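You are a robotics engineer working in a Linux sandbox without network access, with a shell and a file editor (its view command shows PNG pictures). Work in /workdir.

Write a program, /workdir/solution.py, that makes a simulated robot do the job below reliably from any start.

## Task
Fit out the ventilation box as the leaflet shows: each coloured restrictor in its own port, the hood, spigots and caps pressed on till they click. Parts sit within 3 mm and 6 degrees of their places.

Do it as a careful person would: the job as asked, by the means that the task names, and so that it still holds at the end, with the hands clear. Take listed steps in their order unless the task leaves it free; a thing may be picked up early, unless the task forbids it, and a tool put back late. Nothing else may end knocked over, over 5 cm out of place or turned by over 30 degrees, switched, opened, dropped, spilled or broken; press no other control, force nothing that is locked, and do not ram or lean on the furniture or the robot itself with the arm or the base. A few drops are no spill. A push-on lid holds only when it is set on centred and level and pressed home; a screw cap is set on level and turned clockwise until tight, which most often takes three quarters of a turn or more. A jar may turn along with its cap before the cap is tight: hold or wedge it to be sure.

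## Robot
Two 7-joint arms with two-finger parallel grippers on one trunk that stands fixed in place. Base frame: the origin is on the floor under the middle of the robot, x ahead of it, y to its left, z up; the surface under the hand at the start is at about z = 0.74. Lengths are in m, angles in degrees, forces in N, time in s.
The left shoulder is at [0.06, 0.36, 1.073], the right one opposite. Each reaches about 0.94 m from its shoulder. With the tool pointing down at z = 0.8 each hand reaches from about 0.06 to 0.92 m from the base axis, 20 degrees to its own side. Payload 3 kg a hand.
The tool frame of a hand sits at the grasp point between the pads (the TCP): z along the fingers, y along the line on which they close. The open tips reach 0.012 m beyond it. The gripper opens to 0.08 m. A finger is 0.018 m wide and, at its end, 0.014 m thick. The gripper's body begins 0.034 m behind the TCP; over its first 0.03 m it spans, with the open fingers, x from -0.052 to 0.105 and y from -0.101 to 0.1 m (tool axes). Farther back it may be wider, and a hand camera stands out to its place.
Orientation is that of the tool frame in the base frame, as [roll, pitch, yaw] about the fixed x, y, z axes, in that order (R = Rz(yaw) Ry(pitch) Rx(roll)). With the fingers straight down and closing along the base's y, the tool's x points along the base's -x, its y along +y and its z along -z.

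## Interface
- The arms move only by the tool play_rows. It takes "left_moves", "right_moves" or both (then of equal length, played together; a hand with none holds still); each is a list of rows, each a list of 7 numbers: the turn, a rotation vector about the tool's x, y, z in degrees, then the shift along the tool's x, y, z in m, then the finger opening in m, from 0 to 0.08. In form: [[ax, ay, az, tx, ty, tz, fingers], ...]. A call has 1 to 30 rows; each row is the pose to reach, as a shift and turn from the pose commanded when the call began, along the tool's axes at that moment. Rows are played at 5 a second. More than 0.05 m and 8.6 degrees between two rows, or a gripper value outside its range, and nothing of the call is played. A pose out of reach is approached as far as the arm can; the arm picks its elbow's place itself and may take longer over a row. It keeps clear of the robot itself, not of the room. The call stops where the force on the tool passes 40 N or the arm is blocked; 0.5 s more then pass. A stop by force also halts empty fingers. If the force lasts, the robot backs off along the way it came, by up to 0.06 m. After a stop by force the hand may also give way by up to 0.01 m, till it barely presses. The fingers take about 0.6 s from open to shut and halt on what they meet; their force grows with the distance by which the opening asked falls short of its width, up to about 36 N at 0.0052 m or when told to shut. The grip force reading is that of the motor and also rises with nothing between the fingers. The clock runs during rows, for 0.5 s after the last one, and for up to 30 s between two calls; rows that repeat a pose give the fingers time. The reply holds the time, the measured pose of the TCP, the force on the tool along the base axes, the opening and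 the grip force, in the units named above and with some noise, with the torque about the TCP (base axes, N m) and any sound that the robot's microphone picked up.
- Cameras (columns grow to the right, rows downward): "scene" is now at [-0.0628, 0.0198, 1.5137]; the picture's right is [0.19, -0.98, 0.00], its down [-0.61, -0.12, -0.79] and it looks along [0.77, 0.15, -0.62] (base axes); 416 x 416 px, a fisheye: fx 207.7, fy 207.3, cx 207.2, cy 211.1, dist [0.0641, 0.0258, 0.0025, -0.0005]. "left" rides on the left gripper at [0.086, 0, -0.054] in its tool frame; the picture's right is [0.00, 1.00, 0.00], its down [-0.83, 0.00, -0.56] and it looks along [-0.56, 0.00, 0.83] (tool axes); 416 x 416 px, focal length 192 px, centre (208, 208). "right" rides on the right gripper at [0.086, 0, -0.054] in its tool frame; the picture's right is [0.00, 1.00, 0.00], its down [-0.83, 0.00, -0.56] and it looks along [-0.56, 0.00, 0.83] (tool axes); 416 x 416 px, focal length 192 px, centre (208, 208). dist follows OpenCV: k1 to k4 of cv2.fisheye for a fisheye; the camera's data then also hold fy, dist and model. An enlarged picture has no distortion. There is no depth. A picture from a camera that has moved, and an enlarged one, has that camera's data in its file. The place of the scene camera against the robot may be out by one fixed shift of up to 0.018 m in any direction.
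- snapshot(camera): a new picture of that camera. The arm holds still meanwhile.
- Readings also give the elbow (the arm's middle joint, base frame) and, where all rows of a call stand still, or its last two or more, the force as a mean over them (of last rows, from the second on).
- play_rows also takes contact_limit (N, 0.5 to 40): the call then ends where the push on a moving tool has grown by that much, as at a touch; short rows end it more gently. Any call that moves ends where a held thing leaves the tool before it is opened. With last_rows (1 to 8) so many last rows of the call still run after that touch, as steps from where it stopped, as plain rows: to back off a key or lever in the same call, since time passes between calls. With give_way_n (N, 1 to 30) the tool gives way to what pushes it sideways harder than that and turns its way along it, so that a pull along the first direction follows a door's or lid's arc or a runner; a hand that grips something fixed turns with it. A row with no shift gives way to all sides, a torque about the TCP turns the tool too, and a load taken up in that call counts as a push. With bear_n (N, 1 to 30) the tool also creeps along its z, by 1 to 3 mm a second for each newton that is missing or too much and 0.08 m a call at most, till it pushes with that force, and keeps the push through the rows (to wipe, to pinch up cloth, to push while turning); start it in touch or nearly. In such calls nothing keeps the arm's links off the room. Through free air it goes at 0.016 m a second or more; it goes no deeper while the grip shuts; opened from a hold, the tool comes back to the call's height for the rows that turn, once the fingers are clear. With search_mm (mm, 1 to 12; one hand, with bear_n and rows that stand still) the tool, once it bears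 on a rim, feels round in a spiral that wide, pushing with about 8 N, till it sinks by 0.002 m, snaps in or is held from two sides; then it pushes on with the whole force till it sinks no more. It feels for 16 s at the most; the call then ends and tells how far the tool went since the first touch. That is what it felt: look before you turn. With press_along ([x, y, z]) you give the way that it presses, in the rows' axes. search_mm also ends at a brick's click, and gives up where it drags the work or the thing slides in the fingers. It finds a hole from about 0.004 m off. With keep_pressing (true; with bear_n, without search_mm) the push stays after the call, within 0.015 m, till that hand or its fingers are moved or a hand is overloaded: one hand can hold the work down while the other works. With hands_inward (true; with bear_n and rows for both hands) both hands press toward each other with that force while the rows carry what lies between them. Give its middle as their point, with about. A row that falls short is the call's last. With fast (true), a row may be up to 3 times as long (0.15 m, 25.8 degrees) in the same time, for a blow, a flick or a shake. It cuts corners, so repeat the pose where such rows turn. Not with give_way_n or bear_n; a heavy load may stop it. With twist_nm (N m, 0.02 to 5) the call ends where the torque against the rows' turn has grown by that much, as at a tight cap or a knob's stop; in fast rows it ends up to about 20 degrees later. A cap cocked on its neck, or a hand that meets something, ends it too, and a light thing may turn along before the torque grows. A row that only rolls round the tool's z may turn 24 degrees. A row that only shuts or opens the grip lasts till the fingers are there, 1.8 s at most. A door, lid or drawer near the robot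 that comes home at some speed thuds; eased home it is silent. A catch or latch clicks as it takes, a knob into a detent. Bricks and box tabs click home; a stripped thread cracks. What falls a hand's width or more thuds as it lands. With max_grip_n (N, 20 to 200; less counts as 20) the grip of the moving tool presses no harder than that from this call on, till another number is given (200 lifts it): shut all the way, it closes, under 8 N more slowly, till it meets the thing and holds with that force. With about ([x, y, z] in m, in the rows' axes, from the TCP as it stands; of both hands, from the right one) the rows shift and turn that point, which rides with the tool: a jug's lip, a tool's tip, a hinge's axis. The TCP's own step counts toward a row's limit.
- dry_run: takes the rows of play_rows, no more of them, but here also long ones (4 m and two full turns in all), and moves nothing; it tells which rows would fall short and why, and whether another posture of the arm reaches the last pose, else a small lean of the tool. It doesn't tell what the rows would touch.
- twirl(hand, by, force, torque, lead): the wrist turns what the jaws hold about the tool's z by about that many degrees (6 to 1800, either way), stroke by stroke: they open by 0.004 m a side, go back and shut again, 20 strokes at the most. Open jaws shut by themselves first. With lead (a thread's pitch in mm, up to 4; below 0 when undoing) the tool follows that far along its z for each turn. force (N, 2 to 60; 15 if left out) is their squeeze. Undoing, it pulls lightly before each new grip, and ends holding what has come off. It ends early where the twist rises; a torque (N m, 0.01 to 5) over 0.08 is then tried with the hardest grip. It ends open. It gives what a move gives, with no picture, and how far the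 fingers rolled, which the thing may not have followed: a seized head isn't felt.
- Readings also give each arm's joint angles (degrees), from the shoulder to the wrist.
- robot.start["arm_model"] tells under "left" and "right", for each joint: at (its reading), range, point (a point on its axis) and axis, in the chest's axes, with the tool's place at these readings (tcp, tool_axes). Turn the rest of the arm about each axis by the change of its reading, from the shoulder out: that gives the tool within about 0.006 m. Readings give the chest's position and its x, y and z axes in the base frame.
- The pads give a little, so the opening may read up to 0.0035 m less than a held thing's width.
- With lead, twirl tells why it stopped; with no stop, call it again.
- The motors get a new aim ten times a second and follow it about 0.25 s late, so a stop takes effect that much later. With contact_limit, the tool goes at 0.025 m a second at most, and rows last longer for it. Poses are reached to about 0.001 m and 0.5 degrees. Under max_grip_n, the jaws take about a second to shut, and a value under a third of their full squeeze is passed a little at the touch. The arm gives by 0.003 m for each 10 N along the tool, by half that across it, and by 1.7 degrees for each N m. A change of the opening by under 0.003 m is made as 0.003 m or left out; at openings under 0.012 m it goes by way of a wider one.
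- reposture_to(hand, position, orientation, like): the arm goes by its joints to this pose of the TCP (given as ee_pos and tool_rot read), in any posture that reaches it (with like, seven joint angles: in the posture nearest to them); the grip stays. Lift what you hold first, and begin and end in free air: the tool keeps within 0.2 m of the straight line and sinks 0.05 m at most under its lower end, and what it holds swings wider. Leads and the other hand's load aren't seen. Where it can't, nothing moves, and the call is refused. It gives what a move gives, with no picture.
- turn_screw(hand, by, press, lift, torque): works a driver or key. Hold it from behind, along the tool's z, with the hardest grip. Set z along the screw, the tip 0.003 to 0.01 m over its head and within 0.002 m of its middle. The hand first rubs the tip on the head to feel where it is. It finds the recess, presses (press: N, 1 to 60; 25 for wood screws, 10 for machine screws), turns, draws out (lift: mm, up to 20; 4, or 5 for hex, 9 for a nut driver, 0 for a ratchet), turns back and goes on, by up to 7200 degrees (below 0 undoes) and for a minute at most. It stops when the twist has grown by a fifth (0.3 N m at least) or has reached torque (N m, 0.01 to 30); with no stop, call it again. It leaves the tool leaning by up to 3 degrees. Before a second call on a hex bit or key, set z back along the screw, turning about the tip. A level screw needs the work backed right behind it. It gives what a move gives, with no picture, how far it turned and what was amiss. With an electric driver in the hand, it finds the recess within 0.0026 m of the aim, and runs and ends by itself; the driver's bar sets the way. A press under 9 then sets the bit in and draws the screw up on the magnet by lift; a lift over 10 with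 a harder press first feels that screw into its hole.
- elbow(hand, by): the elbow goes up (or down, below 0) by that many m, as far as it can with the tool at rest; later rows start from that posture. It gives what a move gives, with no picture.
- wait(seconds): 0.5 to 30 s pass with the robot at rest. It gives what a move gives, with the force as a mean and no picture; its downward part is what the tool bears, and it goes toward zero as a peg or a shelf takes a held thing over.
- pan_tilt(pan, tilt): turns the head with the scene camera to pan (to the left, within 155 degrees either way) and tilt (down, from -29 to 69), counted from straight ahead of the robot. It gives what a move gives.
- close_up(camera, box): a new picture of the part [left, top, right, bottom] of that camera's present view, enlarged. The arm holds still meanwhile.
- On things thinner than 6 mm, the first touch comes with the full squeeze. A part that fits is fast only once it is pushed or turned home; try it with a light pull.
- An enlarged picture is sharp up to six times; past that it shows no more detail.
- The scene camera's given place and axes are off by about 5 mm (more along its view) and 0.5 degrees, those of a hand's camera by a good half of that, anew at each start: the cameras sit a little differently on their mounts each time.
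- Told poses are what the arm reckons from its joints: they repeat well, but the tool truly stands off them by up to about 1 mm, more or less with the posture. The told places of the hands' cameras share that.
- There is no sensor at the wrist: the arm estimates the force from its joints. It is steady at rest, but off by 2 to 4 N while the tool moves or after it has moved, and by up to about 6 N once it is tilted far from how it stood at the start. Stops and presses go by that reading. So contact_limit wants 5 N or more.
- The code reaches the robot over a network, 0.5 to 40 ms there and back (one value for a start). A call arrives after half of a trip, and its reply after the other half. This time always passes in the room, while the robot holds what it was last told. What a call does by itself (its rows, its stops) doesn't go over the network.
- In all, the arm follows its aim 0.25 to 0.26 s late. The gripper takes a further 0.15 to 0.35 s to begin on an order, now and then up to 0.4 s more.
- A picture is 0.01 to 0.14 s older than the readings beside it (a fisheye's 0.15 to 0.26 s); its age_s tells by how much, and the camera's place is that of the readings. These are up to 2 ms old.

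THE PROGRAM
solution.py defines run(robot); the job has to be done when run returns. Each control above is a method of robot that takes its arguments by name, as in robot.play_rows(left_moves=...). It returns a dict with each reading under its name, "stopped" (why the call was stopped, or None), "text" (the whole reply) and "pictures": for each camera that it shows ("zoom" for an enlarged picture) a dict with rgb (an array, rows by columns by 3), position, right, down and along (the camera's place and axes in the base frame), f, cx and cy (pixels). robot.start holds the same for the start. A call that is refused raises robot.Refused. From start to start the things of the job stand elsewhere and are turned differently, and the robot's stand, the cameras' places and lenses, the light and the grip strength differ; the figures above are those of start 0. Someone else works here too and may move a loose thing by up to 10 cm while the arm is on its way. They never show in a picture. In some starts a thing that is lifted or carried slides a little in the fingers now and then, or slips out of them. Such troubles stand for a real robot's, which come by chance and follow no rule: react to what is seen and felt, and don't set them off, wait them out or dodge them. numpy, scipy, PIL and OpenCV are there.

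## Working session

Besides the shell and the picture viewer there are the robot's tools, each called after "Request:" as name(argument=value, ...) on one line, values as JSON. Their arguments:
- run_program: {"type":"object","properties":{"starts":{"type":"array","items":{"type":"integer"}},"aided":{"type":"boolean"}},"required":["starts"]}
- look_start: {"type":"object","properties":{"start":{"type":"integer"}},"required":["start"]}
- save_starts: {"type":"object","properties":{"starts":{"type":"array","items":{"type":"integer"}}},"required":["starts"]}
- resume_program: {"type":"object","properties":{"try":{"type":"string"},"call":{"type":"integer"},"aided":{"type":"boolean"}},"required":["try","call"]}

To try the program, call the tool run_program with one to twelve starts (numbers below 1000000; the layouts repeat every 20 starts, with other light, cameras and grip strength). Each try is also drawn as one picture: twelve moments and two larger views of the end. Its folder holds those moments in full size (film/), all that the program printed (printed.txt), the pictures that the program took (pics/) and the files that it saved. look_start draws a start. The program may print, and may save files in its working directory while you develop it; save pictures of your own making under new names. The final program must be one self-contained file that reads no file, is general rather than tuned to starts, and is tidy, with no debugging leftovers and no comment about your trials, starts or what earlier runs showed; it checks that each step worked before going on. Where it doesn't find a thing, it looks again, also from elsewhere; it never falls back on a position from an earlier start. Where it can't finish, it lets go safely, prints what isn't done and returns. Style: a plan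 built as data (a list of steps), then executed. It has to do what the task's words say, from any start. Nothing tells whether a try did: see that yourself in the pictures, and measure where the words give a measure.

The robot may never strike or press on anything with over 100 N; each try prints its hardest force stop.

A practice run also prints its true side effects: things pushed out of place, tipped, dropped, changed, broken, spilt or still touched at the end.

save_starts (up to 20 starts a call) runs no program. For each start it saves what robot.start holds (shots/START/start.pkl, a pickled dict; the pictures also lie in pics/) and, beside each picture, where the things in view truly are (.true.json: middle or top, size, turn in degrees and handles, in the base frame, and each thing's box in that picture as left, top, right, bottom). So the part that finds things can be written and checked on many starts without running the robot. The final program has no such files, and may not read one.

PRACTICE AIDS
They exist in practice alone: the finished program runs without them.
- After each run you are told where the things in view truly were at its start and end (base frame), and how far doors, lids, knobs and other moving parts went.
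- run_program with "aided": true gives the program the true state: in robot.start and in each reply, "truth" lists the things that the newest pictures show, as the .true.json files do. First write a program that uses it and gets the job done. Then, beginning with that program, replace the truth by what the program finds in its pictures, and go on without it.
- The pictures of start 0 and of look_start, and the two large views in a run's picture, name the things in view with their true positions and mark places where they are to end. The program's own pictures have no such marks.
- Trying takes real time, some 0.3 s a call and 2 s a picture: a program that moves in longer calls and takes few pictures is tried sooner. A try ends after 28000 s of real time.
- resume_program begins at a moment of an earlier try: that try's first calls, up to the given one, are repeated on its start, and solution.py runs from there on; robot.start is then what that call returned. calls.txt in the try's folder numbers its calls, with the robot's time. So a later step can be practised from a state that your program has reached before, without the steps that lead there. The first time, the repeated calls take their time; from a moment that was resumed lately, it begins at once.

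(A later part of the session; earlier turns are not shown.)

```bash
cd /workdir && sed -n 160,190p src/g_job.py && cat src/d_finding.py
```

```text
    def take(self, choice, target):
        """Look at the chosen part from close by, then grip it and lift it."""
        hand, part, kind = choice.hand, choice.part, choice.part.kind
        hand.opening = kind.span
        try:
            self.inspect(hand, part, choice.grip)
            choice = Planner(self.scene).taking(hand, part, target)
            if choice.grip is None:
                raise Trouble(f"the {kind.name} cannot be taken as planned")
            self.grasp(hand, part, choice.grip)
        except Trouble:
            hand.failed += [] if choice.grip is None else [part.pose @ choice.grip]
            raise
        self.scene.loose.remove(part)
        self.scene.handled.add(kind)
        hand.move(shift(z=0.03) @ hand.pose, 0.015)

    def grasp(self, hand, part, grip):
        kind = part.kind

        def above(height):
            return part.pose @ shift(z=height) @ grip

        clear = kind.size[2] - kind.grip + 0.020
        self.go(hand, above(clear))
        hand.settle(above(clear), 0.0008)
        if hand.feel(above(0)) > 0.003:
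            hand.move(above(0.05))
            raise Trouble(f"the fingers met something on their way to the {kind.name}")
        hand.set_fingers(0.0)
        if abs(hand.width - kind.width) > 0.002:


# ---------------------------------------------------------------- finding things

WORKSPACE = (0.15, 1.15), (-0.75, 0.85)
CELL = 0.004


def plan_view(views, image_of, z, screens=()):
    """What the views show of the level z, as seen from above; 0 where nothing is seen."""
    points = lattice(*WORKSPACE, z, CELL)
    total, weight = 0.0, 1.0
    for view in views:
        pixels, grain = view.project(points)
        share = view.shows(points.reshape(-1, 3), screens).reshape(grain.shape) / grain ** 2
        total, weight = total + share * view.sample(image_of(view), pixels), weight + share
    return points, np.float32(total / weight)


def find_housing(views, seated=()):
    """Look for a grey top with six dark ports and a slot. seated holds the bodies that ride on it."""
    points, dark = plan_view(views, lambda view: view.tint("black"), DECK)
    _, grey = plan_view(views, lambda view: view.tint("grey") * (1 - view.tint("black")), DECK)
    patch = lattice((-0.22, 0.221), (-0.22, 0.221), -0.001, CELL)
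    peaks = []
    for yaw in range(0, 360, 4):
        local = place(turn(z=-yaw), patch)
        from_port = norm(local[..., None, :2] - np.array(list(PORTS.values())), axis=-1).min(-1)
        holes = (from_port < 0.014) | ((abs(local[..., 0] - SLOT) < 0.006) & (abs(local[..., 1]) < 0.06))
        beyond = CASE.distance(local)
        top, around = (beyond < 0) & (from_port > 0.026) & ~holes, (beyond > 0.005) & (beyond < 0.02)
        score = (cv2.filter2D(dark, -1, np.float32(holes / holes.sum()))
                 + cv2.filter2D(grey, -1, np.float32(top / top.sum() - 0.5 * around / around.sum())))
        peaks.append((score.max(), shift(*points.reshape(-1, 3)[score.argmax()]) @ turn(z=yaw)))
    guesses = [pose for _, pose in sorted(peaks, key=lambda peak: -peak[0])[:3]]
    guesses.append(guesses[0] @ shift(x=0.03) @ turn(z=180))
    fits = [fit(housing_edges, guess, [view], (0.01, 0.01, 0.003, 0.5, 0.5, 3),
                [Body(body.solids, guess @ body.pose) for body in seated], slide=0.012)
            for guess in guesses for view in views]
    best = max(fits, key=lambda found: (found.support - 0.4) * found.length)
    if best.support < 0.45 or best.length < 0.3:
        return None
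    return shift(*best.pose[:2, 3], DECK) @ turn(z=heading(best.pose[:, 0]))


def find_board(views, housing):
    points, brown = plan_view(views, lambda view: view.tint("board"), BOARD, [Body([CASE, INLET], housing)])
    mask = cv2.morphologyEx(np.uint8(brown > 0.6), cv2.MORPH_OPEN, np.ones((4, 4), np.uint8))
    mask |= CASE.distance(place(inv(housing), points)) < 0.01
    _, labels, sizes, _ = cv2.connectedComponentsWithStats(mask)
    largest = labels == 1 + sizes[1:, cv2.CC_STAT_AREA].argmax()
    middle, size, yaw = cv2.minAreaRect(np.float32(points[largest][:, :2]))
    if size[0] > size[1]:
        size, yaw = size[::-1], yaw - 90
    if abs(np.array(size) - 2 * BOARD_HALF).max() > 0.03:
        return None
    return shift(*middle, BOARD) @ turn(z=wrap(yaw, 180))


def hints(kind, view, blind, spots, attitudes):
    """Poses on the spots in which a part would be filled with its colour in the view."""
    tint = view.tint(kind.colour) * ~blind
    apart = cv2.distanceTransform(np.uint8(cv2.blur(tint, (2, 2)) < 0.5), cv2.DIST_L2, 3)
    pixels, grain = view.project(spots + (0, 0, kind.size[2] / 2))
    spots = spots[(view.sample(apart, pixels) * grain < 0.03) & ((pixels > 0) & (pixels < view.size)).all(-1)]
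    if not len(spots):
        return []
    spots = spots[::1 + len(spots) // 30000]
    tint = (tint + cv2.dilate(tint, np.ones((3, 3), np.uint8))) / 2 + np.float32(0.3) * blind
    tint = np.pad(tint[1:-1, 1:-1], 1, constant_values=0.3)
    scores = []
    for attitude in attitudes:
        skin = place(attitude, kind.skin)
        pattern = np.vstack([spread_out(skin, 24), spread_out(skin[skin[:, 2] > skin[:, 2].max() - 0.003], 24)])
        scores.append(view.sample(tint, view.project(spots[:, None] + pattern)[0]).mean(1))
    best, poses = np.max(scores, axis=0), []
    if kind is CAP:     # it hardly differs from the housing in colour
        contrast = cv2.morphologyEx(view.tint("light"), cv2.MORPH_GRADIENT, np.ones((4, 4))).clip(0, 0.5)
        best *= 0.5 + view.sample(contrast, view.project(spots[:, None] + circle(0.029, 0.0136))[0]).mean(1)
    while best.max() > 0.45 and len(poses) < kind.count + 2:
        index = best.argmax()
        poses.append(shift(*spots[index]) @ attitudes[np.argmax([score[index] for score in scores])])
        best[norm(spots - spots[index], axis=1) < kind.size[1] * 0.7] = 0
    return poses


def rests_on(bodies, kind, pose):
    """The ways in which a part may come to rest on the bodies from about this pose, flat or leaning."""
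    middle = place(pose, (0, 0, kind.size[2] / 2))
    points = place(pose, kind.skin)
    points = points[points[:, 2] < middle[2]]
    rise = level(points, bodies) - points[:, 2]
    plane = np.c_[np.ones(len(points)), (points - middle)[:, :2]]
    slopes = []
    for weight in ((0, 0), (0.006, 0), (-0.006, 0), (0, 0.006), (0, -0.006)):
        slope = linprog((1, *weight), -plane, -rise, bounds=[(None, None), (-0.5, 0.5), (-0.5, 0.5)]).x
        if all(norm(slope[1:] - other[1:]) > 0.08 for other in slopes):
            slopes.append(slope)
    return [shift(*middle + (0, 0, up)) @ nudge([0, 0, 0, along_y, -along_x, 0]) @ shift(*-middle) @ pose
            for up, along_x, along_y in slopes]


def along_bar(kind, pose, view):
    """The pose of a restrictor turned so that its bar lies where the hole has the colour of the disc."""
    *_, crossbar, knob = kind.solids
    hole = crossbar.corners[:, 0].max()
    radii = np.linspace(0.0069, hole - 0.0007, 6)
    rings = np.array([circle(radius, 0.005, 360) for radius in (*radii, hole + 0.0012)])
    centred = fit(partial(part_edges, kind), pose, [view], (0.001, 0.001, 0.0003, 0.3, 0.3, 0.01), slide=0.002).pose
    points = place(centred, rings)
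    shown = view.shows(points.reshape(-1, 3), [Body([knob], centred)]).reshape(rings.shape[:2])[:-1]
    colours = np.log(view.sample(view.rgb, view.project(points)[0]) + 4)
    unlike = norm(colours[:-1] - np.median(colours[-1], axis=0), axis=-1).clip(0, 0.7) * shown
    votes = shown * unlike.sum(1, keepdims=True) / shown.sum(1, keepdims=True).clip(1) - unlike
    wide = np.degrees(np.arcsin(0.0024 / radii))[:, None]
    scores = [(votes * ramp(wide - abs(wrap(np.arange(360) - yaw, 180)), -5, 5)).sum() for yaw in range(180)]
    return pose @ turn(z=np.argmax(scores))


def by_ends(kind, pose, views, bodies=()):
    """The pose of a long part, whose sides fit anywhere along them, moved to where most of its ends is seen."""
    def ends(pose, view):
        edges = part_edges(kind, pose, view)
        return pick_edges(edges, abs(edges.points[:, 1]) > kind.size[1] / 2 - 0.002)

    fits = [fit(ends, pose @ shift(y=along), views, (0.0001, 0.003, 0.0001, 0.01, 0.01, 0.01), bodies, 0.003)
            for along in np.linspace(-0.06, 0.06, 25)]
    return max(fits, key=lambda found: found.support * found.length - 0.2 * norm((found.pose - pose)[:3, 3])).pose


@dataclass(eq=False)
class Part:
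    kind: Kind
    pose: np.ndarray


class Scene:
    """What is known of the room: the housing, the board, the loose parts and the steps done."""

    def __init__(self):
        self.housing = self.board = None
        self.loose, self.done = [], []
        self.handled = set()    # the kinds of which a part was carried, and so may lie on the housing
        self.slide = np.eye(4)  # the move that the housing is about to make

    def seated(self):
        return [Part(step.kind, self.housing @ seat_of(step)) for step in self.done]

    def parts(self, but=None):
        return [part for part in self.loose + self.seated() if part is not but]

    def fixtures(self):
        return [Body([CASE, INLET], self.housing), Body([LEAFLET], self.board)]

    def rims(self, solids):
        return [Body(solids, self.housing @ shift(*port)) for port in PORTS.values()]

    def obstacles(self, but=None):
        return [*self.fixtures(), Body([PLATE, BENCH, *PEGS], self.board), *self.rims([RIM_HULL]),
                *(Body(part.kind.bulk, part.pose) for part in self.parts(but))]

    def screens(self, but=None):
        """The bodies that can hide something from a camera."""
        return [*self.fixtures(), *self.rims(RIM), *(Body(part.kind.solids, part.pose) for part in self.parts(but))]

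    def gaps(self, points, but=None):
        """How near the points come to each obstacle within 3 cm."""
        gaps = []
        for body in self.obstacles(but):
            local = place(inv(body.pose), points)
            for solid in body.solids:
                near = local[((local > solid.corners.min(0) - 0.03) & (local < solid.corners.max(0) + 0.03)).all(1)]
                gaps.append(solid.distance(near).min(initial=0.03))
        return np.array(gaps)

    def clearance(self, points, slide):
        """How near the points come to the housing after a slide."""
        local = place(inv(slide @ self.housing), points)
        return min(solid.distance(local).min() for solid in (CASE, INLET))

    def in_the_way(self, slide):
        return [part for part in self.loose
                if part.kind is not FILTER and self.clearance(place(part.pose, part.kind.skin[::10]), slide) < 0.006]

    def rests(self, kind, pose):
        """How a part may rest at about this pose: on the board, over its edge, or on the housing."""
        flat = shift(*pose[:3, 3]) @ turn(z=heading(pose[:, 0]))
        if pose[2, 3] < DECK - 0.03:
            return rests_on([Body([PLATE, BENCH], self.board)], kind, flat)
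        supports = [Body([CASE], self.housing), Body([BENCH], self.board), *self.rims(RIM),
                    *(Body(part.kind.bulk, part.pose) for part in self.seated())]
        places = [self.housing @ shift(*spot, kind.seat) for spot in PLACES.values()]
        return [*rests_on(supports, kind, flat), at_height(flat, DECK),
                *(at_height(flat, spot[2, 3]) for spot in places if norm((spot - pose)[:2, 3]) < 0.008)]

    def measure(self, kind, pose, views, but=None, slide=0.008):
        """Fit a part that rests near the pose."""
        screens, edges_of = self.screens(but), partial(part_edges, kind)
        fits = []
        for rest in self.rests(kind, pose):
            for tilt in (4,) if slant(rest) > 2 else (0.6,) if rest[2, 3] < DECK - 0.03 else (0.6, 4):
                freedom = 0.006, 0.006, 0.0004 + 0.0003 * tilt, tilt, tilt, 8
                fits.append(fit(edges_of, rest, views, freedom, screens, slide))
        best = max(fits, key=lambda found: found.support - 0.003 * slant(found.pose))
        if kind.barred and best.support > 0.3:
            turned = along_bar(kind, best.pose, views[0])
            best = fit(edges_of, turned, views, (0.001, 0.001, 0.0003, 0.5, 0.5, 0.01), screens, 0.002)
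        elif not kind.round and 0.3 < best.support < 0.95:
            moved = by_ends(kind, best.pose, views, screens)
            other = fit(edges_of, moved, views, (0.001, 0.002, 0.0004, 0.5, 0.5, 1), screens, 0.002)
            best = other if other.support > best.support + 0.03 else best
        return best

    def edges(self, pose, view):
        """The edges of the housing, and of the parts that are fast on it, that the view shows."""
        parts = [Body(step.kind.solids, pose @ seat_of(step)) for step in self.done]
        edges = housing_edges(pose, view)
        sets = [pick_edges(edges, view.shows(place(pose, edges.points), parts))]
        for step, part in zip(self.done, parts):
            if step.kind in (HOOD, SPIGOT):
                edges = part_edges(step.kind, part.pose, view)
                shown = view.shows(place(part.pose, edges.points), [other for other in parts if other is not part])
                sets.append(pick_edges(edges._replace(points=place(seat_of(step), edges.points)), shown))
        return join_edges(sets)

    def track(self, view, place_name, play=0.005):
        """Measure the housing anew, most exactly at one of its places. Returns the fit's support."""
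        about = shift(*PLACES[place_name])
        found = fit(self.edges, at_height(self.housing, DECK), [view], (play, play, 0.0008, 0.2, 0.2, 300 * play),
                    slide=play + 0.001, about=about)
        support = found.support * min(1, found.length / 0.2)
        if support > 0.45:
            self.housing = shift(*(found.pose @ about)[:3, 3]) @ turn(z=heading(found.pose[:, 0])) @ inv(about)
        return support

    def stock(self, kind):
        return [part for part in self.loose if part.kind is kind]

    def missing(self, kind):
        return kind.count - sum(part.kind is kind for part in self.parts())

    def taken(self, kind, pose):
        """Whether a part at this pose would lie in something known."""
        points = place(pose, spread_out(kind.skin, 60))
        bodies = self.fixtures() + [Body([part.kind.hull], part.pose) for part in self.parts()]
        return any(np.mean(solid.distance(place(inv(body.pose), points)) < 0.001) > 0.4
                   for body in bodies for solid in body.solids)

    def candidates(self, kind, view):
        """Fits of parts of a kind to what the view shows on the board and the table, or on the housing."""
        attitudes = [turn(z=yaw) for yaw in range(0, 180, 180 if kind.round else 5)]
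        blind = view.blind(self.screens())
        if kind.colour == "white":
            blind |= silhouette([BENCH], self.board, view)[0] == 0
        poses = hints(kind, view, blind, place(self.board, lattice((-0.30, 0.29), (-0.53, 0.53), 0, 0.003)), attitudes)
        if kind in self.handled:
            blind = view.blind([Body(part.kind.solids, part.pose) for part in self.parts()])
            deck = lattice((-0.15, 0.18), (-0.1, 0.1), 0.004, 0.003)
            poses += hints(kind, view, blind, place(self.housing, deck), attitudes)
        return [self.measure(kind, pose, [view], slide=0.005) for pose in poses]

    def discover(self, views):
        """Add the parts that the views show and that are not yet accounted for."""
        for kind in filter(self.missing, KINDS):
            fits = [found for view in views for found in self.candidates(kind, view)
                    if found.support > 0.5 and found.length > 0.1]
            for found in sorted(fits, key=lambda found: -found.support * min(found.length, 0.18)):
                if self.missing(kind) and not self.taken(kind, found.pose):
                    self.loose.append(Part(kind, found.pose))
```

```bash
cd /workdir && cat src/c_vision.py; cat dev/res.py; cat /tmp/g0.py; cat /tmp/p.py; cat dev/ed.py
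```

```text
# ---------------------------------------------------------------- pictures

# Colours as (log red/green, log blue/green) in a picture that is balanced on the board.
CHROMA = {"board": (0.32, -0.39), "table": (-0.27, 0.02), "grey": (0.06, -0.03), "blue": (-0.46, 0.49),
          "green": (-0.80, -0.57), "yellow": (0.28, -1.15), "red": (1.25, -0.14), "orange": (0.79, -0.88)}
# The tints by which an edge of a colour may stand out, where that is not by the colour alone.
CUES = {"white": ["white", "grey", "light"], "black": ["black", "dark"], "green": ["green", "light"],
        "yellow": ["yellow", "light"], "red": ["red", "light", "warm"], "orange": ["orange", "warm"],
        "any": ["light", "dark"]}


def ramp(values, low, high):
    return np.clip((values - low) / (high - low), 0, 1)


def chroma_of(rgb):
    logs = np.log(rgb + 4)
    return logs[..., [0, 2]] - logs[..., [1]]


class Camera:
    """What is learnt about a hand's camera: its colour cast and how it sits on its mount."""

    def __init__(self):
        self.cast = np.zeros(2)
        self.error = np.eye(4)

    def balance(self, views):
        chroma = np.vstack([chroma_of(view.rgb).reshape(-1, 2) for view in views]) - CHROMA["board"]
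        for tolerance in (0.2, 0.12):
            board = chroma[norm(chroma - self.cast, axis=1) < tolerance]
            if len(board) > 2000:
                self.cast = np.median(board, axis=0)


class View:
    """A picture of a hand's camera, with the gripper that is in its way."""

    def __init__(self, picture, camera, hand):
        self.camera, self.hand = camera, hand
        self.rgb = cv2.GaussianBlur(np.asarray(picture["rgb"], np.float32), (0, 0), 0.7)
        self.f = picture["f"]
        self.centre = np.array([picture["cx"], picture["cy"]])
        self.size = np.array(self.rgb.shape[1::-1])
        self.told = shift(*picture["position"])
        axes = np.column_stack([picture[name] for name in ("right", "down", "along")])
        self.told[:3, :3] = Rotation.from_matrix(axes).as_matrix()
        self.tints = {}
        self.screens = []       # other bodies that are in its way

    @property
    def pose(self):
        return self.told @ self.camera.error

    def project(self, points):
        """Pixels of points, and the size of a pixel at each of them."""
        local = place(inv(self.pose), points)
        grain = np.maximum(local[..., 2], 1e-3) / self.f
        return self.centre + local[..., :2] / grain[..., None], grain

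    def shows(self, points, bodies=()):
        pixels, _ = self.project(points)
        shown = ((pixels > 4) & (pixels < self.size - 4)).all(-1)
        for body, margin in [(self.hand, 0.0015)] + [(body, 0.0) for body in (*self.screens, *bodies)]:
            back = inv(body.pose)
            eye, local = place(back, self.pose[:3, 3]), place(back, points)
            rays = unit(local - eye)
            towards = np.array([solid.middle for solid in body.solids]) - eye
            radii = np.array([solid.radius for solid in body.solids]) + margin
            crossed = (rays @ towards.T) ** 2 > (towards ** 2).sum(1) - radii ** 2
            for index in np.flatnonzero(crossed[shown].any(0)):
                near = shown & crossed[:, index]
                shown[near] = ~body.solids[index].hides(eye, local[near], margin)
        return shown

    @staticmethod
    def sample(image, pixels):
        pixels = (pixels - 0.5).clip(-10, 5000).astype(np.float32)
        return cv2.remap(image, pixels[..., 0], pixels[..., 1], cv2.INTER_LINEAR,
                         borderMode=cv2.BORDER_REPLICATE)

    def blind(self, bodies):
        """The pixels that the gripper or one of the bodies covers."""
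        mask = np.zeros(self.rgb.shape[:2], np.uint8)
        for body in [self.hand, *bodies]:
            if (place(inv(self.pose) @ body.pose, body.solids[0].corners)[:, 2] > 0).all():
                mask |= silhouette(body.solids, body.pose, self)[0] > 0
        return cv2.dilate(mask, np.ones((3, 3), np.uint8)) > 0

    def tint(self, name):
        """How much each pixel has of a colour, from 0 to 1; light, dark and warm count by contrast."""
        if not self.tints:
            chroma = chroma_of(self.rgb) - self.camera.cast.astype(np.float32)
            apart = {colour: norm(chroma - np.float32(spot), axis=-1) for colour, spot in CHROMA.items()}
            for colour in CHROMA:
                others = np.min([apart[other] for other in CHROMA if other != colour], axis=0)
                self.tints[colour] = ramp(others - apart[colour], -0.16, 0.16)
            light = np.log(self.rgb.mean(-1) + 4)
            usual = np.median(light)
            ground = self.tints["board"] > 0.8
            if ground.mean() > 0.1:
                usual = np.median(light[ground])
            dull = 1 - ramp(apart["grey"], 0.45, 0.7)
            self.tints["white"] = self.tints["grey"] * ramp(light - usual, -0.6, 0.1)
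            self.tints["black"] = dull * ramp(usual - light + 0.3 * self.tints["grey"], 0.45, 1.0)
            self.tints.update(light=2.5 * light, dark=-2.5 * light, warm=3 * chroma[..., 0])
        return self.tints[name]


# ---------------------------------------------------------------- fitting models to edges

Edges = namedtuple("Edges", "points pixels normals grain tints")
Fit = namedtuple("Fit", "pose support length")


def strokes(starts, ends, tints, pose, view):
    """Points every few pixels along segments that run clockwise round a region in the picture."""
    (first, _), (last, _) = view.project(place(pose, starts)), view.project(place(pose, ends))
    lengths = norm(last - first, axis=1).clip(1e-6, 2000)
    walked = np.cumsum(lengths)
    spacing = max(2.0, walked[-1] / 1500)
    marks = np.arange(spacing / 2, walked[-1], spacing)
    index = np.searchsorted(walked, marks)
    share = 1 - (walked[index] - marks) / lengths[index]
    points = starts[index] + share[:, None] * (ends - starts)[index]
    normals = unit(last - first)[index][:, ::-1] * (1, -1)
    pixels, grain = view.project(place(pose, points))
    return Edges(points, pixels, normals, grain, np.asarray(tints)[index])


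def pick_edges(edges, chosen):
    return Edges(*(column[chosen] for column in edges))


def join_edges(sets):
    return Edges(*map(np.concatenate, zip(*sets)))


def silhouette(solids, pose, view):
    """The pixels that solids cover, and the segments round each solid."""
    mask = np.zeros(view.rgb.shape[:2], np.float32)
    starts, ends = [], []
    pixels, _ = view.project(place(pose, np.vstack([solid.corners for solid in solids])))
    pixels = pixels.clip(-5000, 5000).astype(np.float32)
    for solid, flat in zip(solids, np.split(pixels, np.cumsum([len(s.corners) for s in solids]))):
        order = cv2.convexHull(flat, returnPoints=False).ravel()
        cv2.fillConvexPoly(mask, np.int32(flat[order] * 16 - 8), 1.0, shift=4)
        starts.append(solid.corners[order])
        ends.append(solid.corners[np.roll(order, -1)])
    return mask, np.vstack(starts), np.vstack(ends)


def part_edges(kind, pose, view):
    mask, starts, ends = silhouette(kind.solids, pose, view)
    tint = "any" if kind is CAP and pose[2, 3] > DECK - 0.03 else kind.colour
    edges = strokes(starts, ends, [tint] * len(starts), pose, view)
    if not len(edges.points):
        return edges
    beside = edges.pixels[:, None] + edges.normals[:, None] * np.array([[2.0], [3.0]])
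    return pick_edges(edges, view.sample(mask, beside).max(1) < 0.5)


def housing_edges(pose, view):
    loops = [(loop[::-1], tint) for loops, tint in ((DISCS, "dark"), (LABELS, "light"), ([TOP], "grey"))
             for loop in loops]
    edges = strokes(np.vstack([loop for loop, _ in loops]),
                    np.vstack([np.roll(loop, -1, axis=0) for loop, _ in loops]),
                    [tint for loop, tint in loops for _ in loop], pose, view)
    eye = place(inv(pose), view.pose[:3, 3])
    at_rim = edges.points + (eye - edges.points) * COLLAR / eye[2]
    from_port = norm(at_rim[:, None, :2] - np.array(list(PORTS.values())), axis=-1).min(1)
    # The top's outline stands out only where no side wall shows beside it.
    inward = np.where(abs(edges.points[:, 1:2]) > TOP[2, 1] - 1e-6, (0, -1, 0), (-1, 0, 0)) * np.sign(edges.points)
    seen = {"dark": from_port < BORE - 0.001, "light": from_port > 0.026,
            "grey": ((eye - edges.points) * inward).sum(1) > 0}
    return pick_edges(edges, np.select([edges.tints == tint for tint in seen], list(seen.values()), False))


def match(edges, view, reach, slide):
    """Find each edge point in the picture, within reach of where the best common slide puts it.

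    Returns how far out each was found, in pixels, and how clear it is, from 0 to 1.
    """
    grain = np.median(edges.grain)
    reach, slide = max(1.5, reach / grain), int(slide / grain)
    half = int(2 * (reach + 1.42 * slide)) + 7
    steps = np.arange(-half, half + 1) / 2
    pixels = edges.pixels[:, None] + steps[:, None] * edges.normals[:, None]
    colour = view.sample(view.rgb, pixels)
    sharp = norm(colour[:, 5:-3] - colour[:, 3:-5], axis=-1)
    right = np.zeros(sharp.shape)
    for name in set(edges.tints):
        chosen = edges.tints == name
        for cue in CUES.get(name, [name]):
            tint = view.sample(view.tint(cue), pixels[chosen])
            right[chosen] = np.clip(tint[:, :-8] - tint[:, 8:], right[chosen], 1)
    steps, half = steps[4:-4], half - 4
    clear = right * sharp / (sharp + 6)
    rows = np.arange(len(clear))
    expected = np.zeros(len(clear))
    if slide:
        stride = max(1, slide // 12)
        line = np.arange(-(slide // stride), slide // stride + 1) * stride
        out = np.array(list(itertools.product(line, line))) @ edges.normals.T
        wide = cv2.dilate(clear, np.ones((1, 2 * stride + 1)))
        wide = cv2.blur(wide, (3, 1))
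        expected = out[wide[rows, np.rint(2 * out).astype(int) + half].sum(1).argmax()]
    near = abs(steps - expected[:, None]) <= reach
    best = np.where(near, sharp * np.sqrt(right), 0).argmax(1).clip(1, len(steps) - 2)
    before, peak, after = (sharp[rows, best + i] for i in (-1, 0, 1))
    between = np.clip((after - before) / (2 * np.maximum(2 * peak - before - after, 1e-3)), -1, 1)
    return steps[best] + between / 2, clear[rows, best] * near[rows, best]


def fit(edges_of, guess, views, freedom, bodies=(), slide=0.008, about=np.eye(4), start=None):
    """Move a model from guess until its edges lie on those of the pictures.

    freedom holds how far it may be expected to shift (m) and turn (degrees) along and about the axes
    of about, a frame in the model. Outlines may also lie a little outside or inside the model all round.
    The result's support is the share of the visible edge that was found.
    """
    spread = np.r_[freedom[:3], np.radians(freedom[3:]), 0.7]
    base, off = guess @ about, inv(about)
    step = np.zeros(6) if start is None else step_of(inv(base) @ start @ inv(off))
    support = length = swell = 0.0
    for reach, slide in ((slide / 2, slide), (slide / 3, 0), (0.002, 0), (0.0012, 0), (0.0008, 0)):
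        pose = base @ nudge(step) @ off
        found = []
        for view in views:
            edges = edges_of(pose, view)
            edges = pick_edges(edges, view.shows(place(pose, edges.points), bodies))
            if len(edges.points) < 10:
                continue
            out, clear = match(edges, view, reach, slide)
            seen = edges.pixels + out[:, None] * edges.normals - view.centre
            planes = unit(np.c_[edges.normals, -(edges.normals * seen).sum(1) / view.f])
            to_model = inv(base) @ view.pose
            planes = planes @ to_model[:3, :3].T
            found.append(np.c_[place(off, edges.points), planes, planes @ to_model[:3, 3],
                               0.0001 + 0.35 * edges.grain, clear, np.full(len(out), 1 / len(out)), edges.grain])
        if not found:
            return Fit(pose, 0.0, 0.0)
        found = np.vstack(found)
        points, planes, (offsets, noise, clear, share, grain) = found[:, :3], found[:, 3:6], found[:, 6:].T
        for _ in range(5):
            moved = place(nudge(step), points)
            misses = (moved * planes).sum(1) - offsets + swell * noise
            weights = 40 * share * clear / noise ** 2 / (1 + (misses / np.maximum(reach / 3, noise)) ** 2) ** 2
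            slopes = np.c_[planes, np.cross(moved - step[:3], planes), noise]
            change = np.linalg.solve(slopes.T @ (weights[:, None] * slopes) + np.diag(spread ** -2.0),
                                     -slopes.T @ (weights * misses) - np.r_[step, swell] / spread ** 2)
            step = np.r_[step[:3] + change[:3], step_of(nudge(change[:6]) @ nudge(step))[3:]]
            swell += change[6]
        support = float(np.mean((clear > 0.15) & (abs(misses) < 0.0004 + noise)))
        length = float(2 * grain.sum())
    return Fit(base @ nudge(step) @ off, support, length)


def calibrate(camera, views, guess):
    """Find how a camera sits on its mount from its views of the housing. Returns the housing, or None."""
    marks, sights = TOP * 0.6, []
    for view in views:
        best = max((fit(housing_edges, guess, [view], (0.02, 0.02, 0.02, 1.5, 1.5, 3), slide=0.012,
                        start=guess @ shift(z=z)) for z in (-0.006, 0, 0.006)), key=lambda f: f.support)
        if best.support > 0.55:
            sights.append((view.told, place(inv(view.pose) @ best.pose, marks)))
    if len(sights) < 3:
        return None
    usual = np.array([0.003, 0.003, 0.005, 0.004, 0.004, 0.004, 0.1, 0.1, 0.0002, 0.0005, 0.0005, 0.1])

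    def misses(numbers):
        housing = place(guess @ nudge(numbers[6:]), marks)
        apart = [place(told @ nudge(numbers[:6]), seen) - housing for told, seen in sights]
        return np.r_[np.ravel(apart) / 0.0006, numbers / usual]

    numbers = least_squares(misses, np.zeros(12), loss="soft_l1", f_scale=2.0, x_scale=0.005).x
    camera.error = nudge(numbers[:6])
    return guess @ nudge(numbers[6:])
"""python dev/res.py RUN N code.py : solution.py = debug build + state of the view nearest before call N + code (def go(job, robot))"""
import sys,os,base64,pickle,glob
import numpy as np
run=sorted(glob.glob('/workdir/runs/'+sys.argv[1]+'*'))[0]; n=int(sys.argv[2])
R=pickle.load(open(run+'/views.pkl','rb')); before=[r for r in R if r['n']<=n]
L=lambda x: x.tolist() if isinstance(x,np.ndarray) else x
r=before[-1]
st=dict(cams={h:[(L(q['error']),L(q['cast'])) for q in before if q['hand']==h][-1] for h in('left','right')},housing=L(r['housing']),board=L(r['board']),
  loose=[(i,L(p)) for i,p in r['loose']],done=r['done'],stand=L(r['stand']),handled=r['handled'],hand=r['hand'],held=r['held'],grip=L(r['grip']))
src=''.join(open(f).read() for f in sorted(glob.glob('/workdir/src/[a-z]_*.py')))
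open('/workdir/solution.py','w').write(src+'''
_ST=%r
def _run(robot):
    robot.start=dict(robot.start); A=lambda x: None if x is None else np.array(x)
    robot.start.setdefault("chest position",[0,0,1.073]); robot.start.setdefault("arm_model",{"left":{"point":[0,[.06,.36,0]]},"right":{"point":[0,[.06,-.36,0]]}})
    job=Job(robot); s=job.scene
    for h in job.hands:
        h.camera.error,h.camera.cast=map(A,_ST["cams"][h.side]); h.opening=round(h.width,3)
        if h.side==_ST["hand"]:
            job.busy=h
            if _ST["held"] is not None and h.opening<KINDS[_ST["held"]].width+.002: h.held,h.grip,h.opening=KINDS[_ST["held"]],A(_ST["grip"]),0.0
    s.housing,s.board=A(_ST["housing"]),A(_ST["board"]); s.loose=[Part(KINDS[i],A(p)) for i,p in _ST["loose"]]
    s.done=STEPS[:_ST["done"]]; s.handled={KINDS[i] for i in _ST["handled"]}
    go(job,robot)
def rest(job,count=99):
    for step in STEPS[len(job.scene.done):][:count]:
        if not job.attempt(step.kind.name+" at "+step.place,partial(job.carry_out,step)): break
'''%st+open(sys.argv[3]).read())
print(st['hand'],st['done'],st['held'])
def truth(hand,step,job):
    seat=job.scene.housing@seat_of(step); hand.look(place(seat,SEAL.hull.corners))
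    for t in _S["truth"]:
        if "seal" in t["name"] and norm(np.array(t["centre"][:2])-seat[:2,3])<.02: _print("   TRUTH",(np.array(t["centre"])-seat[:3,3]-(0,0,.0055))*1000,t["tilt"])
def push(job,hand,step,tips,off,yaw,force=20):
    pose=job.scene.housing@seat_of(step)@shift(z=SEAL.size[2]); pose=shift(*pose[:3,3])@turn(z=yaw)@DOWN@shift(0,off,-0.012); clear=shift(z=.0415)
    hand.set_fingers(tips); job.go(hand,clear@pose); hand.settle(clear@pose,.0006)
    high=hand.feel(shift(z=-.002)@pose,force)-.002; f=hand.force; hand.move(shift(z=.02)@clear@pose,.015); hand.set_fingers(.018)
    _print(tips,off,yaw,"high %.1f"%(high*1000),f,end=" "); truth(hand,step,job)
def go(job,robot):
    hand=job.busy; step=STEPS[10]
    for a in TRIES: push(job,hand,step,*a)
import sys; sys.path.insert(0,'/workdir/dev')
from mc import *
J=Job(Rb); S=J.scene; S.board=LAY[16]['board']; S.housing=LAY[16]['housing']; S.done=STEPS[:13]
p=Part(SEAL,shift(.762,.171,BOARD)); S.loose=[p]
print(place(inv(S.board),p.pose[:3,3])*1000)
names=[f'{i}.{j}' for i,b in enumerate(S.obstacles(p)) for j,s in enumerate(b.solids)]
R=[]
for h in J.hands:
  for c,g in grips_of(SEAL,(0,-15,15,-28,28)):
    pose=p.pose@g
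    if all(h.reaches(at_height(pose,z)) for z in np.linspace(pose[2,3],TRANSIT,4)):
        gaps=S.gaps(place(pose,gripper_skin(.018)),p); R.append((gaps.min()*1000,names[gaps.argmin()],h.side,round(c,1),round(heading(g[:2,3])),round(slant(g)),round(h.twist(pose))))
for r in sorted(R,reverse=True)[:12]: print(r)
print([r for r in sorted(R,reverse=True) if r[3] in (0,1.2,2.2,3.2)][:4])
A,B,C,D,Eh,F,G,Z=['/workdir/src/'+n for n in 'a_geometry.py b_things.py c_vision.py d_finding.py e_hands.py f_planning.py g_job.py z_debug.py'.split()]
def sub(f,a,b,n=1):
    s=open(f).read(); assert s.count(a)>=1,(f,a); open(f,'w').write(s.replace(a,b) if n==0 else s.replace(a,b,n))
def between(f,a,b,new):
    "replace from the start of a up to (not including) b"
    s=open(f).read(); i=s.index(a); j=len(s) if b is None else s.index(b,i); open(f,'w').write(s[:i]+new+s[j:])
```

```bash
cd /workdir && cat dev/cover.py dev/mc.py | head -80; python /tmp/p.py; cat src/z_debug.py; cat dev/replay.py
```

```text
import sys; sys.path.insert(0,'/workdir/dev')
from mc import *
def grips(kind,leans,rolls):
    angles = range(0, 360, 10) if kind.round else (90,270)
    return sorted([(abs(l)/12+abs(r)/6, turn(z=a)@shift(0,kind.aside,kind.grip+abs(l)/10000+abs(r)*kind.span/120)@turn(x=r)@turn(y=l)@DOWN) for a in angles for l in leans for r in rolls],key=lambda g:g[0])
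L0=(0,-14,14,-26,26,-38,38); L1=(-8,8,-20,20,-32,32,-44,44,-52,52)
def one(a):
    lay,ki,done,x,y=a; K=KINDS[ki]; J=Job(Rb); S=J.scene; S.board=LAY[lay]['board']; S.housing=LAY[lay]['housing']; S.done=STEPS[:done]
    P=S.board@shift(x,y); pts=place(P,circle(K.size[0]/2,.004,24))
    if min(s.distance(place(inv(b.pose),pts)).min() for b in S.fixtures() for s in b.solids)<0: return ' '
    pl=Planner(S); reach=False
    for ch,G in (('.',grips(K,L0,K.rolls)),('l',grips(K,L1,K.rolls)),('r',grips(K,L0+L1,(-15,15)))):
        for c,g in G:
            for h in J.hands:
                if h.reaches(P@g):
                    reach=True
                    if pl.cost(h,P@g,K.span)<np.inf: return ch
    return 'X' if reach else '~'
if __name__=='__main__':
    from multiprocessing import Pool
    xs=np.arange(.2,-.23,-.02); ys=np.arange(.3,-.31,-.02); cols=[]
    with Pool(2) as Pp:
        for lay,ki,done in eval(sys.argv[1]):
            r=Pp.map(one,[(lay,ki,done,x,y) for x in xs for y in ys],8); cols.append(['%-32s'%('%s layout %d'%(KINDS[ki].name,lay))]+[''.join(r[i*len(ys):(i+1)*len(ys)])+'|' for i in range(len(xs))])
    for row in zip(*cols): print(*row)
import os; os.environ['OMP_NUM_THREADS']=os.environ['OPENBLAS_NUM_THREADS']='1'
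import sys; sys.path.insert(0,'/workdir/dev')
from replay import *
cv2.setNumThreads(1)
class Rb: start=pickle.load(open('/workdir/shots/7/start.pkl','rb'))
LAY=pickle.load(open('/tmp/layouts.pkl','rb'))
NOM=[(6,-.03,-.3),(6,-.03,-.39),(6,-.11,-.3),(6,-.11,-.39),(5,-.11,-.22),(5,-.2,-.22),(5,-.2,-.3),(5,-.2,-.39),(3,-.19,-.1),(3,-.19,-.025),(2,-.2,.05),(4,-.2,.13),(7,-.2,.25),(7,-.2,.38),(1,-.06,.36)]
def layout(seed):
    g=np.random.default_rng(seed); r=LAY[seed%20]; J=Job(Rb); S=J.scene
    B0=r['board']; S.board=B=LAY[int(g.integers(20))]['board'] if seed%20 not in(3,11,15) else B0
    M=B@inv(B0); S.housing=M@r['housing']; fp=[M@p for i,p in r['loose'] if i==0][0]; S.stand=fp; S.loose=[Part(FILTER,fp)]
    parts=[Part(KINDS[i],B@shift(x,y)) for i,x,y in NOM]; S.loose+=parts
    for k in g.permutation(len(parts)):
        p=parts[k]; i,x,y=NOM[k]
        for t in range(40):
            a=g.uniform(0,2*np.pi); d=.21*np.sqrt(g.uniform()) if p.kind.barred else .15*np.sqrt(g.uniform()); xx,yy=x+d*np.cos(a),y+d*np.sin(a)
            if not(-.262<xx<(.015 if yy<.05 else .055) and abs(yy)<.44): continue
            T=B@shift(xx,yy)@turn(z=g.uniform(0,360))
            if T[0,3]<.29: continue
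            pts=place(T,p.kind.hull.skin(.006)); pts[:,2]=BOARD+.012
            if min(s.distance(place(inv(b.pose),pts)).min() for b in [*S.fixtures(),*(Body([q.kind.hull],at_height(q.pose,BOARD+.005)) for q in S.loose if q is not p)] for s in b.solids)>.013 or t==99:
                p.pose=T; break
    return J
def sim(seed):
    J=layout(seed); S=J.scene; out=[]; t0=time.time()
    for _ in range(8):
        if J.overreach(S.housing)<0: break
        S.housing=shift(-.005,0)@S.housing
        for p in S.loose[1:]:
            while CASE.distance(place(inv(S.housing)@p.pose,p.kind.skin+(0,0,.002))).min()<.0005: p.pose=shift(-.001,0)@p.pose
    for step in STEPS:
        tgt=J.aim(step); c=J.choose(S.stock(step.kind),tgt); cost,part,how=c.cost,c.part,'d'; g=c.grip
        if c.cost>2:
            cr,first,hands=J.relay(step.kind,tgt)
            if cr<cost: cost,part,how,g=cr,first.part,'r',first.grip
        if cost==np.inf:
            part=[p for p in S.loose if p.kind is step.kind][0]; how='X'
            keep=S.loose; S.loose=[part]; free=J.choose(S.stock(step.kind),None).cost; S.loose=keep
            how+='%.1f/%.1f'%(J.choose(S.stock(step.kind),None).cost,free)
        if cost>3.2: out.append((step.kind.name[:8],step.place,how,round(float(cost),1),tuple(np.round(place(inv(S.board),part.pose[:3,3])[:2],2).tolist()),round(float(part.pose[0,3]),2)))
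        S.loose.remove(part); S.done.append(step)
    return seed,round(time.time()-t0),out
if __name__=='__main__':
    from multiprocessing import Pool
    seeds=range(*map(int,sys.argv[1].split(':'))) if ':' in sys.argv[1] else list(map(int,sys.argv[1].split(',')))
    with Pool(os.cpu_count()) as P:
        for s,t,o in P.imap(sim,seeds):
            if o: print(s,t,*o,flush=True)
[118.36  35.18   0.  ]
(np.float64(2.6682352709677115), '2.0', 'left', 4.7, 30, 30, 6)
(np.float64(2.6682352709677115), '2.0', 'left', 4.7, 20, 30, -4)
(np.float64(2.6682352709677115), '2.0', 'left', 4.7, 10, 30, -14)
(np.float64(2.347250086726538), '2.0', 'left', 3.7, 30, 20, 2)
(np.float64(2.2953804780509737), '0.0', 'left', 4.7, 40, 30, 16)
(np.float64(1.2124539060045167), '1.0', 'left', 3.7, 40, 20, 12)
(np.float64(0.599071546987795), '2.0', 'left', 5.8, 40, 31, 15)
(np.float64(0.599071546987795), '2.0', 'left', 5.8, 30, 31, 5)
(np.float64(0.5040235360637204), '1.0', 'left', 4.7, 0, 30, -23)
(np.float64(0.14042331415162201), '0.0', 'left', 5.8, 50, 31, 25)
(np.float64(-0.055732997026929076), '1.0', 'left', 2.2, 0, 26, -30)
(np.float64(-1.8478613681305254), '1.0', 'left', 3.7, 20, 20, -7)
[(np.float64(-0.055732997026929076), '1.0', 'left', 2.2, 0, 26, -30), (np.float64(-4.250687293847255), '2.0', 'left', 3.2, 0, 38, -30), (np.float64(-4.250687293847255), '2.0', 'left', 3.2, -10, 38, -40), (np.float64(-4.250687293847255), '2.0', 'left', 3.2, -20, 38, -50)]


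# ---- debug tail
import json, time as _time, traceback, pickle
_LOG = open("log.txt", "w"); _V = []; _S = {"clock": 0, "truth": [], "n": 0, "sup": []}
np.set_printoptions(precision=1, suppress=True, linewidth=200)
def _log(*a): print("%6.1f" % _S["clock"], *a, file=_LOG, flush=True)
def _d(a, b):
    s = step_of(inv(a) @ b); return np.r_[s[:3] * 1000, np.degrees(s[3:])]
def _wrap(cls, name):
    def deco(f):
        old = getattr(cls, name); setattr(cls, name, lambda *a, **k: f(old, *a, **k))
    return deco
_print = print
def print(*a, **k):
    if "file" in k: _print(*a, **k)
    else: _log("PRINT", *a)
class _Robot:
    def __init__(s, r): s.r = r; s.start = r.start; s.Refused = r.Refused
    def __getattr__(s, n):
        def call(**k):
            _S["n"] += 1
            r = getattr(s.r, n)(**k); _S["clock"] = r.get("clock", _S["clock"])
            if r.get("truth"): _S["truth"] = r["truth"]
            if r.get("heard") not in (None, "snap") or (r.get("stopped") and "as was asked" not in r["stopped"]): _log("   #%d" % _S["n"], "heard", r.get("heard"), "stopped", str(r.get("stopped"))[11:60])
            for h in ("left", "right"):
                if h + "_joint angles" in r: _S[h] = r[h + "_joint angles"]
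            return r
        return call
_fit = fit
def fit(*a, **k):
    f = _fit(*a, **k); _S["fit"] = f; _S["sup"].append(f.support); return f
@_wrap(Hand, "look")
def _(old, h, points=None):
    v = old(h, points); j = _S["job"]; sc = j.scene
    _V.append(dict(n=_S["n"], hand=h.side, pose=h.pose, width=h.width, error=h.camera.error, cast=h.camera.cast, held=h.held and KINDS.index(h.held), grip=h.grip,
                   housing=sc.housing, board=sc.board, loose=[(KINDS.index(p.kind), p.pose) for p in sc.loose], done=len(sc.done), stand=None, handled=[KINDS.index(k) for k in sc.handled], truth=_S["truth"], by=traceback.extract_stack()[-3].name))
    pickle.dump(_V, open("views.pkl", "wb")); return v
def _near(kind, pose):
    c = place(pose, (0, 0, kind.size[2] / 2)); t = [np.array(t["centre"]) for t in _S["truth"] if kind.name.split()[0] in t["name"] and ("hood" in t["name"]) == (kind is HOOD)]
    return (c - min(t, key=lambda p: norm(p - c))) * 1000 if t else ""
@_wrap(Scene, "measure")
def _(old, sc, kind, pose, view, but=None, slide=0.008):
    f = old(sc, kind, pose, view, but, slide)
    if but is not None: _log("  #%d measure %.2f/%.2f" % (_S["n"], f.support, f.length), (f.pose - pose)[:3, 3] * 1000, "slant %.0f" % slant(f.pose), "vs truth", _near(kind, f.pose))
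    return f
@_wrap(Scene, "discover")
def _(old, sc, views):
    n = len(sc.loose); old(sc, views); _log("  #%d discover" % _S["n"], [p.kind.name[:3] for p in sc.loose[n:]], "missing", [k.name[:3] for k in KINDS if sc.missing(k)])
@_wrap(Scene, "track")
def _(old, sc, view, name, play=0.005):
    a = sc.housing @ shift(*PLACES[name]); s = old(sc, view, name, play); f = _S["fit"]
    _log("  #%d track %.2f/%.2f" % (_S["n"], f.support, f.length), _d(a, f.pose @ shift(*PLACES[name])), "z %.1f" % ((sc.housing[2, 3] - DECK) * 1000)); return s
@_wrap(Job, "measure_grip")
def _(old, j, h, view):
    a = h.grip; _S["sup"] = []
    old(j, h, view)
    _log("  #%d grip %s" % (_S["n"], ",".join("%.2f" % s for s in _S["sup"][:2] + ([max(_S["sup"][2:])] if _S["sup"][2:] else []))), _d(inv(h.grip) @ a, np.eye(4)) * -1, "w %.4f" % h.width, "vs truth", _near(h.held, h.load().pose))
@_wrap(Job, "take")
def _(old, j, c, target):
    _log(" #%d take" % _S["n"], c.hand.side, "cost %.1f lean %.0f" % (c.cost, slant(c.grip)), np.round(c.part.pose[:3, 3] * 1000), "relay" if target is None else ""); old(j, c, target)
    _log("  w %.4f twist %.0f" % (c.hand.width, c.hand.twist(c.hand.pose)), "q", np.round(_S[c.hand.side]).astype(int))
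@_wrap(Job, "sits")
def _(old, j, h, step):
    good = old(j, h, step); f = _S["fit"]; seat = j.scene.housing @ seat_of(step)
    t = [t for t in _S["truth"] if step.kind.name.split()[0] in t["name"] and norm(t["centre"][:2] - seat[:2, 3]) < .02]
    _log("  #%d sits %.2f/%.2f" % (_S["n"], f.support, f.length), _d(seat, f.pose), good > .75, "vs truth", _near(step.kind, f.pose), "yaw %.0f" % wrap(t[0]["yaw"] - heading(seat[:, 0]), 180) if t and step.kind.keyed else ""); return good
@_wrap(Hand, "set_fingers")
def _(old, h, w):
    old(h, w)
    if w == 0 and h.width > .001: _S["w"] = h.width; _log("  closed %.4f" % h.width)
_along = along_bar
def along_bar(kind, pose, view):
    p = _along(kind, pose, view)
    if traceback.extract_stack()[-2].name == "straighten_bar": _log("  #%d bar %.0f" % (_S["n"], wrap(heading((inv(pose) @ p)[:, 0]), 180)))
    return p
@_wrap(Job, "bring_nearer")
def _(old, j):
    a = j.scene.housing; o = j.overreach(a); old(j); _log("nearer %.1f -> %.1f" % (o * 1000, j.overreach(j.scene.housing) * 1000), _d(a, j.scene.housing))
@_wrap(Job, "line_up")
def _(old, j, h, step):
    _S["goal"] = old(j, h, step); return _S["goal"]
@_wrap(Job, "calibrate")
def _(old, j, h):
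    v = old(j, h); _log("cal", h.side, len(v), _d(np.eye(4), h.camera.error), j.scene.housing[:2, 3] * 1000); return v
@_wrap(Job, "carry_out")
def _(old, j, step):
    _log("STEP #%d" % _S["n"], step.kind.name, step.place); return old(j, step)
@_wrap(Hand, "feel")
def _(old, h, goal, limit=6):
    a = (h.pose - goal)[:2, 3] * 1000; r = old(h, goal, limit); _log("  #%d feel from" % _S["n"], a, "to", (h.pose - goal)[:3, 3] * 1000, "F", h.force); return r
@_wrap(Hand, "press")
def _(old, h, *a, **k):
    p = h.pose; play = h.play; t = []
    def rec(*a, **k): play(*a, **k); t.append("%s%s" % (h.force.round(), ((h.pose - p)[2, 3] * 1000).round(1)))
    h.play = rec
    try: r = old(h, *a, **k)
    finally: del h.play
    _log("  #%d press" % _S["n"], h.snapped, " ".join(t).replace(". ", " ").replace(".]", "]")); return r
@_wrap(Job, "push_home")
def _(old, j, h, step, force):
    r = old(j, h, step, force); _log("  #%d pushed %.1f lean %.0f" % (_S["n"], r * 1000, slant(h.pose))); return r
@_wrap(Hand, "raise_elbow")
def _(old, h):
    a = np.round(_S[h.side]).astype(int); old(h); _log("  #%d elbow" % _S["n"], h.side, a, np.round(_S[h.side]).astype(int))
@_wrap(Job, "__init__")
def _(old, j, robot): _S["job"] = j; old(j, robot)
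_run = run
def run(robot):
    t = _time.process_time()
    try: _run(_Robot(robot))
    except Exception: _log(traceback.format_exc()); _print("CRASH", traceback.format_exc()[-300:])
    _log("END cpu %.0f" % (_time.process_time() - t), "done", len(_S["job"].scene.done)); _print("done", len(_S["job"].scene.done))
import sys; sys.path.insert(0,'/workdir/dev')
from core import *
import pickle
def rundir(run): return run if '/' in run else sorted(glob.glob('/workdir/runs/'+run+'*'))[0]
_C={}
def records(run):
    run=rundir(run)
    if run not in _C:
        R=pickle.load(open(run+'/views.pkl','rb')); fs=sorted([f for f in glob.glob(run+'/pics/*.png') if '/000_' not in f],key=lambda f:int(os.path.basename(f).split('_')[0]))
        for r,f in zip(R[::-1],fs[::-1]): r["file"]=f
        _C[run]={r['n']:r for r in R if 'file' in r}
    return _C[run]
def rec(run,n):
    r=records(run)[n]; c=Camera(); c.error,c.cast=r['error'],r['cast']
    v=View(load(r['file']),c,Body(gripper(round(r['width'],3))[:3],r['pose']))
    S=Scene(); S.housing,S.board=r['housing'],r['board']; S.loose=[Part(KINDS[i],p) for i,p in r['loose']]; S.done=STEPS[:r['done']]
    S.stand=r.get('stand'); S.handled={KINDS[i] for i in r.get('handled',[])}
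    return v,S,r
if __name__=='__main__':
    ims=[]
    for a in sys.argv[3:]:
        run,n=(a.split(':') if ':' in a else (sys.argv[1],a))
        R=records(run); n=min(R,key=lambda k:abs(k-int(n))); im=cv2.resize(load(R[n]['file'])['rgb'],(416,416)); cv2.putText(im,str(n),(3,15),0,.5,(255,255,0)); ims.append(im)
    s=float(os.environ.get('SC',.75)); show(cv2.resize(grid(ims,int(sys.argv[2])),None,fx=s,fy=s,interpolation=cv2.INTER_AREA))
```

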